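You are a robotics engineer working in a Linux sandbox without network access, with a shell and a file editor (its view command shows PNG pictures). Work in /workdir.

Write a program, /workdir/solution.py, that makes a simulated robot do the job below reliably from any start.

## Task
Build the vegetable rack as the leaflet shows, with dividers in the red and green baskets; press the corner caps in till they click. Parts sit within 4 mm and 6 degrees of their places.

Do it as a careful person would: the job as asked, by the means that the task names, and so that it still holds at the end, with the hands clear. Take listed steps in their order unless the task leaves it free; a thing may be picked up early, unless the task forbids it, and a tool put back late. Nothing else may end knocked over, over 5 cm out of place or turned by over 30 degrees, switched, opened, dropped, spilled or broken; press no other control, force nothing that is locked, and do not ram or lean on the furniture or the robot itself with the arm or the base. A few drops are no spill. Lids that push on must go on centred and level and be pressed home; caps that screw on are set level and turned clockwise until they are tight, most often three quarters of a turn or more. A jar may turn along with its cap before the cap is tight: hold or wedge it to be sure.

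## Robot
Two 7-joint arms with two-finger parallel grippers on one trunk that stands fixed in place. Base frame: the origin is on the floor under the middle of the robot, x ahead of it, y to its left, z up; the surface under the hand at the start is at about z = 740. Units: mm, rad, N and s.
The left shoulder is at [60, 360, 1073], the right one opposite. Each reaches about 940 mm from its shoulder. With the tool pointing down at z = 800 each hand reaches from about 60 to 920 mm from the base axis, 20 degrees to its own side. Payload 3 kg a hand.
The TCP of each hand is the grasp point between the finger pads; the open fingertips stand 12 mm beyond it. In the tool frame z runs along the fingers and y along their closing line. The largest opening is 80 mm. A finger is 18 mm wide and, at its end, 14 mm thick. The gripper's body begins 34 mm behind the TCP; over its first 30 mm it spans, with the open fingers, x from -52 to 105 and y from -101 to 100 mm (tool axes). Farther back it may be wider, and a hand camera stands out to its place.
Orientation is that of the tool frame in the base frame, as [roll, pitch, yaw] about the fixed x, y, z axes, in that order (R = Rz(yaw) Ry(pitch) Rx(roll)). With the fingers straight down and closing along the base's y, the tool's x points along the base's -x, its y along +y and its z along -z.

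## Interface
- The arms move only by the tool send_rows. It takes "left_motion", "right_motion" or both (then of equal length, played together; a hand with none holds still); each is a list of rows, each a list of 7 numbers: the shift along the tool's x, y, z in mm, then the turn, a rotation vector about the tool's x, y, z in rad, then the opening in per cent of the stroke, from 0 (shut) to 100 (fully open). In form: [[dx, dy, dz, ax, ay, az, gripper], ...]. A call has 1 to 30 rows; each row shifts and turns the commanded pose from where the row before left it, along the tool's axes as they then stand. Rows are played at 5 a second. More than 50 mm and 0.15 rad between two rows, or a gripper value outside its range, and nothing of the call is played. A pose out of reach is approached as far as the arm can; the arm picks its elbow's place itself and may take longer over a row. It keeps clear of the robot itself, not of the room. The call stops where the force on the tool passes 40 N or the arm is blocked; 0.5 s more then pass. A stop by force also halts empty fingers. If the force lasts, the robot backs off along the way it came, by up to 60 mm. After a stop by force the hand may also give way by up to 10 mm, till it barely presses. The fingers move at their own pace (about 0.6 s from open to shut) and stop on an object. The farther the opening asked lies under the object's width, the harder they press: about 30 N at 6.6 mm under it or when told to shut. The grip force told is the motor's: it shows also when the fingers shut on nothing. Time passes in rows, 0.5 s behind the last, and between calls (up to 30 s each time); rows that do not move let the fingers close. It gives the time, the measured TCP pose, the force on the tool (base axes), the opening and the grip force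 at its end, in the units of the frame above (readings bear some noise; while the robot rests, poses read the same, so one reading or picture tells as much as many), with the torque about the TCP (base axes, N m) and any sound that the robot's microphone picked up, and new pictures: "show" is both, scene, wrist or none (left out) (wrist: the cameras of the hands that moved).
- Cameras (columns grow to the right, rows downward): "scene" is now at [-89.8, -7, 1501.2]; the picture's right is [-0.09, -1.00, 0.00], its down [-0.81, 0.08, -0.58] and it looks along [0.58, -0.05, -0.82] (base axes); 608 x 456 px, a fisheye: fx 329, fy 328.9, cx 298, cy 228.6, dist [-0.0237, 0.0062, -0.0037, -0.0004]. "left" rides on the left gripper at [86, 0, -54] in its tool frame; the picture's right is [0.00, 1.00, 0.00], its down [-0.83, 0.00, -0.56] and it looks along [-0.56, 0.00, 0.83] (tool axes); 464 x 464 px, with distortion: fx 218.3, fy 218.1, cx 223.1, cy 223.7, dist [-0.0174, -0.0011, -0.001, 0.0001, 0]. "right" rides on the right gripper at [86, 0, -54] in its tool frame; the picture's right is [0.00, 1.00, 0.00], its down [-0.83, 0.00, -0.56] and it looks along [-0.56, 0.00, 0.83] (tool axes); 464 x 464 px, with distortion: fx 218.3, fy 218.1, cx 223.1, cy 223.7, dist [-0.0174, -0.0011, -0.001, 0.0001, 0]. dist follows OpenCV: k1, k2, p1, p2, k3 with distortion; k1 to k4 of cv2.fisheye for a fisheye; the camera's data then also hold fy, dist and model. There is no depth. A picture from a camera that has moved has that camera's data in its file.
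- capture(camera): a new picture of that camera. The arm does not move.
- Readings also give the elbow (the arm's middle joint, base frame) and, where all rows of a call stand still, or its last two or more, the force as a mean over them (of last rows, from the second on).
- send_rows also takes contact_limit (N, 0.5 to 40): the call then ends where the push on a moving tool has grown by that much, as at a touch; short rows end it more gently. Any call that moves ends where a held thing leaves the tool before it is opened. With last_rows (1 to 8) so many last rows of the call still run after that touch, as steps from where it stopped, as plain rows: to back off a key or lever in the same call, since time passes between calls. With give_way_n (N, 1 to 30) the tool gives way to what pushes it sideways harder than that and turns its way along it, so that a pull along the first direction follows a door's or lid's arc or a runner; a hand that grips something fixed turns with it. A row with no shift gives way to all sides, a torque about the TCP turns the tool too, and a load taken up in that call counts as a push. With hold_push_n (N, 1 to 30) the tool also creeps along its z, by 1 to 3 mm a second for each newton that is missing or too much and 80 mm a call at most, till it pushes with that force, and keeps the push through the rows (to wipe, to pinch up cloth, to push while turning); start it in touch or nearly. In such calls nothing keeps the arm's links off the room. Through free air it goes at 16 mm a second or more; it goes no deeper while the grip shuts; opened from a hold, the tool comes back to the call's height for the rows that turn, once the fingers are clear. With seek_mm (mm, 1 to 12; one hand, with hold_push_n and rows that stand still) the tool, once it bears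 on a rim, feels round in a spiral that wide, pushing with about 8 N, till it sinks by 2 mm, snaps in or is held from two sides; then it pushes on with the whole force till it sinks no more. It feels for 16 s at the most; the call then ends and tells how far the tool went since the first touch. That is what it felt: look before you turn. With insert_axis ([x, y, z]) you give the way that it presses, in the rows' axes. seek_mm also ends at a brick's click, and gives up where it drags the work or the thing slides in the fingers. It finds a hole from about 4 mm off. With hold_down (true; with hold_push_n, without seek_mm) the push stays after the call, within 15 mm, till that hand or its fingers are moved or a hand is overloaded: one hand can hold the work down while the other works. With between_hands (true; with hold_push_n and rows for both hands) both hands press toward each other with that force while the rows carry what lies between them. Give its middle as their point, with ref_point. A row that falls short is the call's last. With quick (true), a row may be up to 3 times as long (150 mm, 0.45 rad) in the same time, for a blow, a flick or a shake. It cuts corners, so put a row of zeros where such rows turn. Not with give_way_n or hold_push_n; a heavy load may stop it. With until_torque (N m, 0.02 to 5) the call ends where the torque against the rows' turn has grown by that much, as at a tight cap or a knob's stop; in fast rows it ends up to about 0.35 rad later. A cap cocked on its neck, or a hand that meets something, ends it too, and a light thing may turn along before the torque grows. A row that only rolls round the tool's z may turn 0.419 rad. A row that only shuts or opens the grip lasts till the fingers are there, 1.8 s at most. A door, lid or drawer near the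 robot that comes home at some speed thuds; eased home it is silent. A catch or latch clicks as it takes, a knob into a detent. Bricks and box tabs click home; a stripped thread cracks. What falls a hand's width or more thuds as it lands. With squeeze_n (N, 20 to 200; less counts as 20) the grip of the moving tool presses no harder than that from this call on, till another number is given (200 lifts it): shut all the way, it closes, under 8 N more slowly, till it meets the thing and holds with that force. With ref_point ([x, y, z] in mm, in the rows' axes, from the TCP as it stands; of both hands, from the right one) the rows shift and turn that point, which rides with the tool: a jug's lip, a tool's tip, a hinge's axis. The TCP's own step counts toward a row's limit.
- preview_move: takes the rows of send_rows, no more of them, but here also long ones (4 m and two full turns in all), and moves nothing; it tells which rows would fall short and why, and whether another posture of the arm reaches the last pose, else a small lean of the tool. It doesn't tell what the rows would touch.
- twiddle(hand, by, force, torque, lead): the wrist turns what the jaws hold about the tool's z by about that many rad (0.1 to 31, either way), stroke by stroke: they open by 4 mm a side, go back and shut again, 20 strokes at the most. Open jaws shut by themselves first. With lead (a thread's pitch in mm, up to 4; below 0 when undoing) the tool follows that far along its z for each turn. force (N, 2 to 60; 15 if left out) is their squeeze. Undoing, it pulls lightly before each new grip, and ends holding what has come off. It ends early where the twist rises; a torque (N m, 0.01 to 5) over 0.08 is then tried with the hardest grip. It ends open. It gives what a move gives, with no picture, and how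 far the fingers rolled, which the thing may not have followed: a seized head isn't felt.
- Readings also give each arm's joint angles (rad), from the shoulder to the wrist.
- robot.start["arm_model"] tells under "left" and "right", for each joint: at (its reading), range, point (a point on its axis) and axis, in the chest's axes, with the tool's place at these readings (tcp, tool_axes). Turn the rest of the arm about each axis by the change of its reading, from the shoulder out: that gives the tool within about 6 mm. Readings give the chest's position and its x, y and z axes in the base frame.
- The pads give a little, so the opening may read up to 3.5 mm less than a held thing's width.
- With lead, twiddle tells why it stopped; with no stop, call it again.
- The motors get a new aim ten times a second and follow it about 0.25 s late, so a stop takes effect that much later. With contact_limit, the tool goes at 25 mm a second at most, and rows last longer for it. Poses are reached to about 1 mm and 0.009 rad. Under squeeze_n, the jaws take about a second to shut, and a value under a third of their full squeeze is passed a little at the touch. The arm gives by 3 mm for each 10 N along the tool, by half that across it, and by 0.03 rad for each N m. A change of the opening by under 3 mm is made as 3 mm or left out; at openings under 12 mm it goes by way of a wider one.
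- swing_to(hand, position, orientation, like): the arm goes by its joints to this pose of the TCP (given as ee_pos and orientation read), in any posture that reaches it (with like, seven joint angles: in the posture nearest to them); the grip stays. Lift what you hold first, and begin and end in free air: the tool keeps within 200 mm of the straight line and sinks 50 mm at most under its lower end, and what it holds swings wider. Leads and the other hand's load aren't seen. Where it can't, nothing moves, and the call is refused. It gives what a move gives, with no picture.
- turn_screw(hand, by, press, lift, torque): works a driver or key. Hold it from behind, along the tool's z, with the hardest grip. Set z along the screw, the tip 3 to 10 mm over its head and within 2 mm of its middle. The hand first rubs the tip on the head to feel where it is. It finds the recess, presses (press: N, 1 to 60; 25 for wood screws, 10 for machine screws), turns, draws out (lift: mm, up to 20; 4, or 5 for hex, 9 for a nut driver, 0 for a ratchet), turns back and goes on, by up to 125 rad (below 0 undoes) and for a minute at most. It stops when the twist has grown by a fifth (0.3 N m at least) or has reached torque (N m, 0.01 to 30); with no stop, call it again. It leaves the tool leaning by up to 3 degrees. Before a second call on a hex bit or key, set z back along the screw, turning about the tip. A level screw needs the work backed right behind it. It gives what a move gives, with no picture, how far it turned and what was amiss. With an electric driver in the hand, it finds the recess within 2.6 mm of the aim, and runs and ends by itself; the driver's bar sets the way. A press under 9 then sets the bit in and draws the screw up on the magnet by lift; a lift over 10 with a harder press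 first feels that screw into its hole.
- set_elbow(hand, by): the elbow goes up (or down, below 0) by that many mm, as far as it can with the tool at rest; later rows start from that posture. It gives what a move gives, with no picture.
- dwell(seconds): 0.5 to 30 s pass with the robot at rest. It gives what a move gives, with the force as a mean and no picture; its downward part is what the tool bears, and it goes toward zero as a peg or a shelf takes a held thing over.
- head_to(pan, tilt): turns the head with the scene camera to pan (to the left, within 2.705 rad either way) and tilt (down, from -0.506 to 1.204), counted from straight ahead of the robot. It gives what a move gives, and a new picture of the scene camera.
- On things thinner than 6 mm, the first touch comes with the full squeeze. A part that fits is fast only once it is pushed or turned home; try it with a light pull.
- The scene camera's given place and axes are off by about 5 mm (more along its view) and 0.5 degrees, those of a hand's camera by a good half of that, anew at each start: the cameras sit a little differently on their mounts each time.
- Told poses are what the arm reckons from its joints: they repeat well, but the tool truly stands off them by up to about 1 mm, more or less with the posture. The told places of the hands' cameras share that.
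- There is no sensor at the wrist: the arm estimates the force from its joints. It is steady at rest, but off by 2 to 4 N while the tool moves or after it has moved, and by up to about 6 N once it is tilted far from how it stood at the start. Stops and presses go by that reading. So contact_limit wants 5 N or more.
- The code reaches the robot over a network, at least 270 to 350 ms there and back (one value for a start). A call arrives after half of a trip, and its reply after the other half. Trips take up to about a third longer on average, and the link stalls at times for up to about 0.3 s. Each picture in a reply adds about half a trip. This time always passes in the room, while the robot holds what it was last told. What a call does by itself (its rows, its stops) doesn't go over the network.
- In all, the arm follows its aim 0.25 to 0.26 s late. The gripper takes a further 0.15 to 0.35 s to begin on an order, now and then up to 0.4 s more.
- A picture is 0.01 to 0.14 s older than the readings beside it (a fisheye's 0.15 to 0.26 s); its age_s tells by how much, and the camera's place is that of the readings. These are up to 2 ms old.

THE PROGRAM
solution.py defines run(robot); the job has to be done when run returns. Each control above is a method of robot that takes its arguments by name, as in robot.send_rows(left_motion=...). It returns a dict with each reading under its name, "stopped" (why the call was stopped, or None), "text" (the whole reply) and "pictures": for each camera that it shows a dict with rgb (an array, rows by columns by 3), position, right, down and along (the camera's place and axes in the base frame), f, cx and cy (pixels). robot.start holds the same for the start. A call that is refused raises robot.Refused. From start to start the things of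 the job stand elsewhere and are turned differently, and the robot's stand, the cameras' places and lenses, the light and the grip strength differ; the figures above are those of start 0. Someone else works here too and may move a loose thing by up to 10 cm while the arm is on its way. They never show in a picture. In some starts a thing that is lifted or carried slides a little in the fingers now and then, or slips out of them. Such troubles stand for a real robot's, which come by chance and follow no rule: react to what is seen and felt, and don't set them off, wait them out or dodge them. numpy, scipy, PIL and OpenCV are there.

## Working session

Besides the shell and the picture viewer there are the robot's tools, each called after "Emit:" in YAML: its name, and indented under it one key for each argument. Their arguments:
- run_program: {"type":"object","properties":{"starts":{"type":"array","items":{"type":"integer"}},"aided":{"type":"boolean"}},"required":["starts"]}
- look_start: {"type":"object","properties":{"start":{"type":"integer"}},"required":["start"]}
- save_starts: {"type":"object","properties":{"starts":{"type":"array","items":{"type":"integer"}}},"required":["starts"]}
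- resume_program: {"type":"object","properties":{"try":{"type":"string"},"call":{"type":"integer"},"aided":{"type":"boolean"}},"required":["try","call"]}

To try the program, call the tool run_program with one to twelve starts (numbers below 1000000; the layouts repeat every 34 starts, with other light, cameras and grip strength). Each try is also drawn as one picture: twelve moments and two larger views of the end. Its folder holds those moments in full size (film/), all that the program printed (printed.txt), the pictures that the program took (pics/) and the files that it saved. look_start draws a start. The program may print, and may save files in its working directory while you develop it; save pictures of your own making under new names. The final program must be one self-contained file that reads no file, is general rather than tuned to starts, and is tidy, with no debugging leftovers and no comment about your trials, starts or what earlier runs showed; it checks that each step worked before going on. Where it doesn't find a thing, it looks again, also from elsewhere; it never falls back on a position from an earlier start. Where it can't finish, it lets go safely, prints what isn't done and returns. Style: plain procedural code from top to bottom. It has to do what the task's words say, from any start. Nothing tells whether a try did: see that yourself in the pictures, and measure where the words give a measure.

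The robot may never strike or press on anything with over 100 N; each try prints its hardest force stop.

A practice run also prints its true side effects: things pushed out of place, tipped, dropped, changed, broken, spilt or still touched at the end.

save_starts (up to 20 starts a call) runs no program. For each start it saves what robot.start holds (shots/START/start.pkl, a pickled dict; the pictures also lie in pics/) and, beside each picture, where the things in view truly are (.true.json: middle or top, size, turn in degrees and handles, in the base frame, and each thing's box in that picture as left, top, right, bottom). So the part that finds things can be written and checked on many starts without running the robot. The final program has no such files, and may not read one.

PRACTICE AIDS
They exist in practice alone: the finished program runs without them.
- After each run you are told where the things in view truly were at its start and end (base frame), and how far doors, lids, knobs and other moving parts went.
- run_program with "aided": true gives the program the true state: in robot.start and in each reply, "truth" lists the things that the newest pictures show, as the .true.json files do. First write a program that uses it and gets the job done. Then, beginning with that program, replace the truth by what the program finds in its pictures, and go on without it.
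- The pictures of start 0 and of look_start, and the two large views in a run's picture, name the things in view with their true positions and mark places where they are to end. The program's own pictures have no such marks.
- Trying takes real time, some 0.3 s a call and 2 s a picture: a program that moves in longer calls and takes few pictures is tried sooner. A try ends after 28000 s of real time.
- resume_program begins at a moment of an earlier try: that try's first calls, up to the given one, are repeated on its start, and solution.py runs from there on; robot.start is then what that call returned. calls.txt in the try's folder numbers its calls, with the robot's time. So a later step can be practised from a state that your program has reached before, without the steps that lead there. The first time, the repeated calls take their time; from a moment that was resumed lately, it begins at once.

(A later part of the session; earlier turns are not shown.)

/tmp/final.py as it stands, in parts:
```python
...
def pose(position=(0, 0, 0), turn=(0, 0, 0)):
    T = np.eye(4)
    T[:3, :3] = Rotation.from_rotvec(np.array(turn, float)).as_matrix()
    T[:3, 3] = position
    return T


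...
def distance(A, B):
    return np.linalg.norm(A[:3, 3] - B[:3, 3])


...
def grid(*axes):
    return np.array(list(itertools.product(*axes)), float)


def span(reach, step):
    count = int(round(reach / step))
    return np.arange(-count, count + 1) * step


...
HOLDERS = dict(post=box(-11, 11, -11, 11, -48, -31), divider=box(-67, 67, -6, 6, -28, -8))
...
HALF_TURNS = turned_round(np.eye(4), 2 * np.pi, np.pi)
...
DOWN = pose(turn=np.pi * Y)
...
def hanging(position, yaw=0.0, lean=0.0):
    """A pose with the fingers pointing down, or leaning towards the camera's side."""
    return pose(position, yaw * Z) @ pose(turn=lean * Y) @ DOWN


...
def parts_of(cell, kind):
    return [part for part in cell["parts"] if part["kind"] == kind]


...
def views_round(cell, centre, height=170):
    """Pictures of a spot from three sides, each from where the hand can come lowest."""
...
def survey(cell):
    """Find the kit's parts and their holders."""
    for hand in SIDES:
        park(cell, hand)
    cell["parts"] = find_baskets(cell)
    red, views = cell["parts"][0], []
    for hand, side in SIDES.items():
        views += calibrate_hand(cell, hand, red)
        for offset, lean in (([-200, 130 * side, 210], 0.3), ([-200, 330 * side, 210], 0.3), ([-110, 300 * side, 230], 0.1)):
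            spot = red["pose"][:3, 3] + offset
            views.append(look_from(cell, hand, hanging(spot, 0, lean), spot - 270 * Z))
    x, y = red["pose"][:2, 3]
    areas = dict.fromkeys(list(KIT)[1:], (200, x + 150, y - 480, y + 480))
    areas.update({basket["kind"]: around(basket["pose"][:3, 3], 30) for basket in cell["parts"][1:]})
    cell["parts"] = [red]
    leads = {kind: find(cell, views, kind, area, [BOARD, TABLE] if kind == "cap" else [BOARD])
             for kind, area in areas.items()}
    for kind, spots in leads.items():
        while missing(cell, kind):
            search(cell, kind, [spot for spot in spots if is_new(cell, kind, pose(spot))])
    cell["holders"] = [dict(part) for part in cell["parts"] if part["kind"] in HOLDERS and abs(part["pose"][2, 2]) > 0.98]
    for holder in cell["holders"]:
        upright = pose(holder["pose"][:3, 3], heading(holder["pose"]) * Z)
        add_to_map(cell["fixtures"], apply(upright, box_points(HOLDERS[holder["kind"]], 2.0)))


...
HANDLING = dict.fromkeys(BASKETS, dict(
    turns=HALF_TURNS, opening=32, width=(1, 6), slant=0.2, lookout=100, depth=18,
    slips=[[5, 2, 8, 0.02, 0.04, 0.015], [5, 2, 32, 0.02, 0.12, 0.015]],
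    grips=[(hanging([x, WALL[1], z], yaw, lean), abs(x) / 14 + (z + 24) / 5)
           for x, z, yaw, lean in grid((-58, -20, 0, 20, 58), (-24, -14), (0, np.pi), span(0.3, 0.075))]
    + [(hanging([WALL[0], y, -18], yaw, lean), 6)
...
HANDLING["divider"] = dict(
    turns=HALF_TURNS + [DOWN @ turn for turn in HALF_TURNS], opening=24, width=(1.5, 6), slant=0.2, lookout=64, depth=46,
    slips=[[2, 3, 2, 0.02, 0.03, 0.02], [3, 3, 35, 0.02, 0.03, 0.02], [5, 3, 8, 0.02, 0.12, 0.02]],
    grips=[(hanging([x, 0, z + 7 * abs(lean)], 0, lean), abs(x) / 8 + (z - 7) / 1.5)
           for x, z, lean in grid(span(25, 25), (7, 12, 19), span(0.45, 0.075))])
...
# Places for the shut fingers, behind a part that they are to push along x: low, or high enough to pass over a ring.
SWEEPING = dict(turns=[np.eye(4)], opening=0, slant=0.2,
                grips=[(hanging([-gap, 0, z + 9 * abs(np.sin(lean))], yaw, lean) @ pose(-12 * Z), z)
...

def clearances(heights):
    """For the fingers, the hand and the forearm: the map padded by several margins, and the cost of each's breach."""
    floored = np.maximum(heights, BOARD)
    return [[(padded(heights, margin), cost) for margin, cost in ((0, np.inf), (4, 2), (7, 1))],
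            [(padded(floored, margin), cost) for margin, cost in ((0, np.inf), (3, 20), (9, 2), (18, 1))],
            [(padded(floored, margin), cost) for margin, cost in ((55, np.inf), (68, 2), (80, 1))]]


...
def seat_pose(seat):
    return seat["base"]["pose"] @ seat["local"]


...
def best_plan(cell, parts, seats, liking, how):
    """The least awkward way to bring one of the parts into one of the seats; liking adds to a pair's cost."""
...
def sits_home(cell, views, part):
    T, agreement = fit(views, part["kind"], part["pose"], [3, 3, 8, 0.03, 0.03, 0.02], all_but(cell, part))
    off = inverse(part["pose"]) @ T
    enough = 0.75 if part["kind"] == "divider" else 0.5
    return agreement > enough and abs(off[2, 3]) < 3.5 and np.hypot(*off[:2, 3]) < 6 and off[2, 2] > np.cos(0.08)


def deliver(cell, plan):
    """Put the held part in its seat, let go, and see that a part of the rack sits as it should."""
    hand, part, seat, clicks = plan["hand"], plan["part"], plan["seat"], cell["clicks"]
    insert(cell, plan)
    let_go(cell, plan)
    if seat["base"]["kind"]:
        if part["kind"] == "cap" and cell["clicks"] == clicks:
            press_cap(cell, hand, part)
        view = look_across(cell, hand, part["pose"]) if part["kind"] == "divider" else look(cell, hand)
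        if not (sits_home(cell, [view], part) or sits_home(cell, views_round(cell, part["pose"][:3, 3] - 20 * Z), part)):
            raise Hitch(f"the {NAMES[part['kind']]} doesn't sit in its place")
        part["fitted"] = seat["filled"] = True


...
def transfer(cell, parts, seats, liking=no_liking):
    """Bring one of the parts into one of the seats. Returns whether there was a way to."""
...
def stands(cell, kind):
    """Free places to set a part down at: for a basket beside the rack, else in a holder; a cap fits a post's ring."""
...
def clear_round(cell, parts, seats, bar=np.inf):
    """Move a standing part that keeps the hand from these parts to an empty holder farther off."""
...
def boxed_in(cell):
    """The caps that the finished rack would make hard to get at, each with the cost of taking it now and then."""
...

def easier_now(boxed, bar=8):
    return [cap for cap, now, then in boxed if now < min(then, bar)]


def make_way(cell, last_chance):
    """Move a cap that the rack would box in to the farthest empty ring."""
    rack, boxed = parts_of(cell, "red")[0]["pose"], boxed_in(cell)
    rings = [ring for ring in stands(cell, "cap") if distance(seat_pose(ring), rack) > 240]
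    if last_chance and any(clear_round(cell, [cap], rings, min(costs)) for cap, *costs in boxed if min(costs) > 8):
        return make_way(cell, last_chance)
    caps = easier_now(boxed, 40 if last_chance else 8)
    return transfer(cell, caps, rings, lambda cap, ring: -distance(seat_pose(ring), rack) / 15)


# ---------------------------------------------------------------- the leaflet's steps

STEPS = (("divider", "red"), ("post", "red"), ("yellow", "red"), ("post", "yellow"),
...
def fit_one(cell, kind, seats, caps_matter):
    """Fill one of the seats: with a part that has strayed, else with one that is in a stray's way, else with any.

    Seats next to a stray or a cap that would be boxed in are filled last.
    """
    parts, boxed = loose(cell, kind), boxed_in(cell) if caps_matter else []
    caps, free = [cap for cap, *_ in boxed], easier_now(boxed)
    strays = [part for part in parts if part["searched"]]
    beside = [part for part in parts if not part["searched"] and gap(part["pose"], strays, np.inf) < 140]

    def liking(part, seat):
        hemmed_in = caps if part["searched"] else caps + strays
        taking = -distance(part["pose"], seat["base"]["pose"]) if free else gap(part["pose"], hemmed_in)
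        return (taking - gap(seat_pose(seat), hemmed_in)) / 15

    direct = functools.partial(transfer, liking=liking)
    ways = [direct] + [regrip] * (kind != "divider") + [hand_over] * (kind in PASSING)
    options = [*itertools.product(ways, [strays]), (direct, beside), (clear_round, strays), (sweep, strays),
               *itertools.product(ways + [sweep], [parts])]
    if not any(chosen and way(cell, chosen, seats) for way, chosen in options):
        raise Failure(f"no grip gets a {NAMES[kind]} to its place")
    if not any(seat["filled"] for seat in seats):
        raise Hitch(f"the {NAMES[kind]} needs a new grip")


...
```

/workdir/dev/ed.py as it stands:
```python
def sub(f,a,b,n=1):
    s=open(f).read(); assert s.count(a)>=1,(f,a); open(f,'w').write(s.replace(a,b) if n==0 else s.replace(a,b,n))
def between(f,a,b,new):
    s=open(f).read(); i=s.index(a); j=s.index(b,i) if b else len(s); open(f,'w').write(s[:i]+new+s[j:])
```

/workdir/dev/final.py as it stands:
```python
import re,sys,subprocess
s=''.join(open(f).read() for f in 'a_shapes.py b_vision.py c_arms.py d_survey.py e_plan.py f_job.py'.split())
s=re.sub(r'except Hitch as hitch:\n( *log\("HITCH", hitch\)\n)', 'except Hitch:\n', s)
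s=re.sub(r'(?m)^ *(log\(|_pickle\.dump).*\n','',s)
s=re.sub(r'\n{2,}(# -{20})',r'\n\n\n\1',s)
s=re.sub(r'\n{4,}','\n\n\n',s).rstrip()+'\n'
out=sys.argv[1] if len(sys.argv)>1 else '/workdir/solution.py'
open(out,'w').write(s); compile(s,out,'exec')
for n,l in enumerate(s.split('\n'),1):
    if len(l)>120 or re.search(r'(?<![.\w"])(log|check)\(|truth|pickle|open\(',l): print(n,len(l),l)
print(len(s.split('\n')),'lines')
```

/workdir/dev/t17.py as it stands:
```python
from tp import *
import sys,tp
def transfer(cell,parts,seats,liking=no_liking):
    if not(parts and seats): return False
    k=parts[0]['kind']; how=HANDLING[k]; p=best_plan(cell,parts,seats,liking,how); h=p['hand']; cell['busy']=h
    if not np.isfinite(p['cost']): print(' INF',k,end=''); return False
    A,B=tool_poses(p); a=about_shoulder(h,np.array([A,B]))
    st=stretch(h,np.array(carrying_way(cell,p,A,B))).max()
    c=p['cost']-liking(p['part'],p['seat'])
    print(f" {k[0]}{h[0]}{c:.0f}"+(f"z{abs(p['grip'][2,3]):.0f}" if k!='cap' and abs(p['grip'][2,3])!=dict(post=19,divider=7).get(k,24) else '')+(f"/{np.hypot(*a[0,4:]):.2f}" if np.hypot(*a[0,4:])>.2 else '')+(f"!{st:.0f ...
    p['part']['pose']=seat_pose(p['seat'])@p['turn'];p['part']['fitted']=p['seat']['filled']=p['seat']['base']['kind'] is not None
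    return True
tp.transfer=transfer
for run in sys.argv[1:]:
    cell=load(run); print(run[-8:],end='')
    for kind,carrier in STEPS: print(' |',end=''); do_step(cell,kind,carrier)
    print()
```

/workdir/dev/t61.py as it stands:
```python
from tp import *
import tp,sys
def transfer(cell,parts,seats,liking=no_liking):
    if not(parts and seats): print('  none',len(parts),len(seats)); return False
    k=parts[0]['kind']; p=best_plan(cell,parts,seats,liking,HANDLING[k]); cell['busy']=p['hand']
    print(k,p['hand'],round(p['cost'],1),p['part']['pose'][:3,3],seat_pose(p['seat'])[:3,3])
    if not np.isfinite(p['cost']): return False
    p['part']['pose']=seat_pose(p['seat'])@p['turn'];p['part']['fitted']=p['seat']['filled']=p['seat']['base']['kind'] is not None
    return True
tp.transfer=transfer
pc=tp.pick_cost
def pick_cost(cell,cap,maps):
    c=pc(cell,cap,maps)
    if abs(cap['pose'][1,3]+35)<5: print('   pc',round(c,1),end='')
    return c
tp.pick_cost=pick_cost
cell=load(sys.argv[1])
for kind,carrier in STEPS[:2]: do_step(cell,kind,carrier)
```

```bash
cat /tmp/bash_jobs.1000/af26d575bd7a/stdout
```

```text
0 start136 | dr5 dr5 | pr4 pr5 pr5 pl6 | yl4 | pl6z19 pl6 pl7 pl7 | gr4 | dr4 dr5 | cl4 cl5 cr5 cr6/0.30 
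1 start205 | dl5 dl5 | pl4 pl5 pr5 pr5 | yl4 | pl5 pl5 pr6 pr6 | gr4 | dr4 dl5 | cl3 cl3 cl4 cr4 
2 start138 | dr5 dr5 | pl5 cr11 pr4 pr5 pl5 | yl4 | pl5 pr6 pr6 pl6 | gr5 | dr5 dr6 | cr3 cl3 cl3 cr6 
3 start241 | dl7z8!703 dr9z9/0.22!706 | pr4 pl4 pl8/0.45 pr10/0.45 | yl5 | pl5 pr6 pl10/0.45 pr11z19/0.60 | gr12!711 | dl10z9/0.22 dr13z15/0.45 | cl4 cr4 cl9/0.45!703 cr11/0.45!714 
4 start208 | dl5 dl5 | pl4 pl5 pl5z19 pr6 | yl4 | pl6 pl6/0.30 pl7 pl8/0.30 | gr5 | dl4 dl6 | cl4 cr4 cr5 cl7/0.30 
5 start141 | dl5 dl5 | pl4 pl5 pl5z19 pr6 | yl6 | pl6 pl6/0.30 pl7 pl8/0.30 | gr5 | dl5 dl6 | cl2 cr4 cr5 cl6 
6 start142 | dr4 dr5 | pr4 pr5 pr5 pr6 | yl4 | pl5 pr5 pr5 pl6 | gr5 | dr4 dr5 | cr3 cr3 cl4 cl3 
7 start211 | dr4 dr5 | pr4 pr5 pl5 pl5 | yl4 | pl5 pr5 pr5 pl6 | gr5 | dr3 dr6 | cr3 cr3 cl4 cl3 
8 start144 | dr4 dr5 | pr4 pr5 pr5 pr6 | yr4 | pr5 pr5 pr6 pl6 | gr4 | dr4 dr6 | cl3 cl9/0.48 cl3 cr4 
9 start145 | dr5 dr6 | pr4 pr5 pl5 pl5 | yl4 | pl5 pr6 pl7 pl7 | gr4 | dr4 dr6 | cr4 cr5 cl5 cl5 
10 start214 | dl5 dl5 | pl6z19 pl7 cl8 pr5 pr6 | yl4 | pl5 pl5 pl8/0.30 pr8 | gr4 | dl5 dl6 | cl3 cl7/0.30 cr4 cr4 
11 start147 | dl5 dl5 | pl6z19 pl5 cl29 pr5 pr5 | yl4 | pl5 pl5 pr6 pr7 | gr4 | dr5 dl6 | cl3 cl3 cr4 cr4 
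12 start148 | dr4 dr5 | pr6 pr6 pl6 dl6 cl8 pl5 | yl3 | pr5 pr5 pr6 pr7 | gr4 | dr4 dr6 | cr3 cl3 cl3 cr4 
13 start217 | dl4 dl5 | pl4 pl5 pl5z19 pr6 | yl4 | pl5 pl5 pl6z19 pr6 | gr4 | dr4 dl5 | cl3 cl4 cr4 cl5 
14 start150 | dl5 dl5 | pl5 cl9 pl5 pr5 pr5 | yl4 | pl5 pl6 pr6 pr6 | gr4 | dl4 dl6 | cl3 cr3 cr5 cr6 
15 start151 | dr4 dr5 | pr4 cl11 pl4 pl5 pr5 | yl4 | pl5 pr5 pr5 pl6 | gr5 | dr3 dr6 | cr2 cr3 cl3 cr9/0.30 
16 start254 | dl5 dl6 | pl6/0.30 cr10/0.30 pr4 pr5 pl5 | yl4 | pl5 pl6 pr6 pr7 | gr4 | dr5 dl7 | cl27 cl3 cl4/0.30 cr6 
17 start153 | dr5 dr6 | pl6 cl10 pr5 pr5 pl6 | yl4 | pl5 pl6 pr6 pr7/0.30 | gr4 | dr4 dr6 | cr3 cl3 cl5 cr6 
18 start154 | dr5 dr6 | pr6/0.30 cl11/0.30 pl4 pl5 pr5 | yl5 | pl5 pr5 pr6 pl7 | gr5 | dr4 dr5 | cr5/0.30 cr5 cr5/0.30 cl6 
19 start155 | dr5 dr5 | pr4 pr5 pl5 pl5 | yl3 | pl5 pr6 pr6 pl6 | gr4 | dr4 dr5 | cl3 cl4 cl4 cr5/0.30 
20 start258 | dl5 dl5 | pl6 cl9 pl4 pr5 pr5 | yl4 | pl5 pl6 pr6 pr6 | gr4 | dr4 dl6 | cr11/0.48 cr5/0.30 cl5 cl6/0.30 
21 start157 | dr4 dr5 | pr6 pl6 cl12 pr5 pr5 | yl5 | pl5 pl5 pr5 pr6 | gr4 | dr3 dr5 | cr3 cr3 cl4 cr6 
22 start158 | dr5 dr5 | pr4 pr5 pr5 pl6 | yl4 | pl6z19 pl6 pl7 pl7 | gr5 | dr5 dr6 | cl4 cr5 cl6 cr8/0.45 
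23 start159 | dr5 dr5 | pr4 pr5 pl5 pl5 | yl3 | pl5 pr6 pr6 pl6 | gr4 | dr5 dr6 | cr3 cr3 cl3 cl4 
24 start160 | dl4 dl5 | pl4 pl5 pl5z19 pr6 | yl4 | pl5 pl5 pl6z19 pr6 | gr4 | dr4 dl5 | cl3 cl3 cr4 cr3 
25 start229 | dr5 dr5 | pr4 pr5 pl5 pl5 | yl4 | pl5 pr6 pr6 pl6 | gr5 | dr4 dr5 | cr9/0.48 cr3 cr3 cl4 
26 start162 | dr5 dr5 | pr4 pr5 pr5 pl6 | yl4 | pl6z19 pl6 pl7 pl7 | gr4 | dr4 dr6 | cr3 cr4 cr5 cl5 
27 start231 | dl4 dl5 | pl4 pr5 pr5 pl5 | yl4 | pl5 pr5 pr6 pl6 | gr4 | dr5z8 dl8z8 | cl3 cr3 cr4 cl5 
28 start130 | dr5 dr5 | pr4 pr5 pr5 pl6 | yl4 | pl6z19 pl6 pl7 pl7 | gr5 | dr4 dr6 | cr4 cr4 cr5 cl6 
29 start131 | dr4 dr5 | pr6 pr6 pr6 cr8 pr5 | yr4 | pr4 pr5 pl6 pr7 | gr4 | dr3 dr5 | cr3 cr3 cr3 cl3 
30 _start64 | dr5 dr5 | pr6 cr5 pr4 pl5 pr6 | yl4 | pl5 pl6 pr6 pr7 | gr4 | dr5 dr6 | cr2 cr3 cl4 cl5/0.30 
31 start133 | dl5 dl5 | pl6 cl15/0.45 pl4 pl5 pl6 | yl4 | pr6 pr6 pr7 pr7 | gr4 | dl4 dl5 | cr4 cr4 cr5 cl6 
32 start236 | dl4 dl5 | pl6z19 pl6z19 pr6 dr6 cr9/0.30 pr5 | yl4 | pl4 pl5 pl6 pl7 | gr5 | dl5 dl6 | cl3 cl3 cr3 cr3 
33 start135 | dl5 dl5 | pl4 pl5 pl5z19 pr6 | yl5 | pl6 pl6/0.30 pl7 pl8/0.30 | gr5 | dl4 dl5 | cr4 cr5 cr5 cr6 
```

```bash
cd /workdir/dev && r=$(grep start147 /tmp/runs17.txt); python3 t61.py $r; grep "^PLAN" $r/log.txt | head -8 | cut -c1-200
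```

```text
divider left 4.7 [399.83  44.83 779.9 ] [569.82  55.93 791.99]
divider left 5.4 [400.11  -4.96 779.91] [569.5  -16.67 791.99]
post left -9.9 [ 434.7  -130.43  799.92] [628.11 122.37 839.99]
  none 1 0
post left -30.7 [364.53 235.2  799.98] [512.11 122.88 839.99]
cap left 8.7 [436.43 -89.22 764.14] [364.53 235.2  767.5 ]
post right 5.0 [ 434.1  -195.76  800.06] [511.2  -83.12 839.99]
  none 0 1
post right 5.4 [ 364.41 -194.89  800.02] [627.2  -83.63 839.99]
  none 0 2
PLAN divider left 4.7 [399.83  44.83 779.9 ] [569.82  55.93 791.99] [ 0.75 -0.    0.    0.53  0.    0.  ] [0. 0. 7.]
PLAN divider left 5.4 [400.11  -4.96 779.91] [569.6  -15.99 791.99] [ 0.82  0.   -0.    0.64  0.    0.  ] [0. 0. 7.]
PLAN post left -9.9 [ 434.7  -130.43  799.92] [627.61 123.35 839.99] [-0.39 -0.    0.   -0.39  0.    0.  ] [ 0.  0. 19.]
PLAN post left -3.6 [ 364.81 -130.42  800.07] [512.02 122.75 839.99] [-0.29  0.   -0.   -0.3   0.    0.  ] [ 0.  0. 19.]
PLAN cap left -2.8 [436.43 -89.22 764.14] [ 364.81 -130.42  767.5 ] [-0.7   0.19  0.23 -3.44 -0.09 -0.29] [-0.   -0.59 16.12]
PLAN post right 5.0 [ 434.1  -195.76  800.06] [512.05 -82.96 839.99] [-0.37 -0.    0.   -0.5   0.   -0.  ] [ 0.  0. 19.]
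PLAN post right 5.4 [ 364.41 -194.89  800.02] [627.96 -84.37 839.99] [-0.29  0.   -0.   -0.33  0.   -0.  ] [ 0.  0. 19.]
PLAN yellow left 4.0 [569.4  295.53 801.63] [570.5   19.36 919.99] [-1.46  0.   -0.   -1.04  0.    0.  ] [ -0.  -66.2 -24. ]
```

```bash
cd /workdir/dev && python3 - <<'E'
from ed import *
between('f_job.py','def easier_now(','# ---------------------------------------------------------------- the leaflet','''def make_way(cell, last_chance):
    """Move a cap that the rack would box in to the farthest empty ring, once that is easy or can't wait."""
    rack, boxed = parts_of(cell, "red")[0]["pose"], boxed_in(cell)
    rings = [ring for ring in stands(cell, "cap") if distance(seat_pose(ring), rack) > 240]
    caps, bar = [cap for cap, now, then in boxed if now < then], 50 if last_chance else 16
    if last_chance and any(clear_round(cell, [cap], rings, min(costs)) for cap, *costs in boxed if min(costs) > 8):
        make_way(cell, last_chance)
    elif caps and rings and best_plan(cell, caps, rings, no_liking, HANDLING["cap"])["cost"] < bar:
        transfer(cell, caps, rings, lambda cap, ring: -distance(seat_pose(ring), rack) / 15)


''')
sub('f_job.py','''    caps, free = [cap for cap, *_ in boxed], easier_now(boxed)
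''','''    caps, ring_wanted = [cap for cap, *_ in boxed], any(now < min(then, 8) for _, now, then in boxed)
''')
sub('f_job.py','''if free else gap(part["pose"], hemmed_in)''','''if ring_wanted else gap(part["pose"], hemmed_in)''')
sub('f_job.py','''        if not (sits_home(cell, [view], part) or sits_home(cell, views_round(cell, part["pose"][:3, 3] - 20 * Z), part)):
''','''        if not (sits_home(cell, [view], part)
                or sits_home(cell, views_round(cell, part["pose"][:3, 3] - 20 * Z), part)):
''')
sub('d_survey.py','''        for offset, lean in (([-200, 130 * side, 210], 0.3), ([-200, 330 * side, 210], 0.3), ([-110, 300 * side, 230], 0.1)):
            spot = red["pose"][:3, 3] + offset
''','''        for back, out, up, lean in ((200, 130, 210, 0.3), (200, 330, 210, 0.3), (110, 300, 230, 0.1)):
            spot = red["pose"][:3, 3] + [-back, out * side, up]
''')
sub('d_survey.py','''    cell["holders"] = [dict(part) for part in cell["parts"] if part["kind"] in HOLDERS and abs(part["pose"][2, 2]) > 0.98]
''','''    cell["holders"] = [dict(part) for kind in HOLDERS for part in parts_of(cell, kind)
                       if abs(part["pose"][2, 2]) > 0.98]
''')
sub('e_plan.py','''    turns=HALF_TURNS + [DOWN @ turn for turn in HALF_TURNS], opening=24, width=(1.5, 6), slant=0.2, lookout=64, depth=46,
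''','''    turns=HALF_TURNS + [DOWN @ turn for turn in HALF_TURNS],
    opening=24, width=(1.5, 6), slant=0.2, lookout=64, depth=46,
''')
between('e_plan.py','SWEEPING = dict(','\n\ndef clearances','''SWEEPING = dict(turns=[np.eye(4)], opening=0, slant=0.2, grips=[
    (hanging([-gap, 0, z + 9 * abs(np.sin(lean))], yaw, lean) @ pose(-12 * Z), z)
    for gap, z, yaw, lean in grid((15, 21, 32), (1.5, 17), span(np.pi, np.pi / 2)[1:], span(0.6, 0.15))])
''')
E
./b.sh; python3 final.py /tmp/final.py;  grep -E "start(147|148|236|133|254|157)" /tmp/runs17.txt | xargs -P 2 -n 1 python3 t17.py
```

```text
built
1639 lines
start147 | dl5 dl5 | pl6z19 pl5 pr6 cl10 pr5 | yl4 | pl5 pl5 pr6 pr7 | gr4 | dr5 dl6 | cl3 cr3 cr3 cl4
start148 | dr4 dr5 | pr6 pr6 pl6 dl6 cl8 pl5 | yl3 | pr5 pr5 pr6 pr7 | gr4 | dr4 dr6 | cr3 cl3 cl3 cr4
start254 | dl5 dl6 | pl6/0.30 cr10/0.30 pr4 pr5 pl5 | yl4 | pl5 pl6 pr6 pr7 | gr4 | dr5 dl7 | cl27 cl3 cl4/0.30 cr6
start157 | dr4 dr5 | pr6 pl6 cl12 pr5 pr5 | yl5 | pl5 pl5 pr5 pr6 | gr4 | dr3 dr5 | cr3 cr3 cl4 cr6
start133 | dl5 dl5 | pl6 cl15/0.45 pl4 pl5 pl6 | yl4 | pr6 pr6 pr7 pr7 | gr4 | dl4 dl5 | cr4 cr4 cr5 cl6
start236 | dl4 dl5 | pl6z19 pl6z19 pr6 dr6 cr9/0.30 pr5 | yl4 | pl4 pl5 pl6 pl7 | gr5 | dl5 dl6 | cl3 cl3 cr3 cr3
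```

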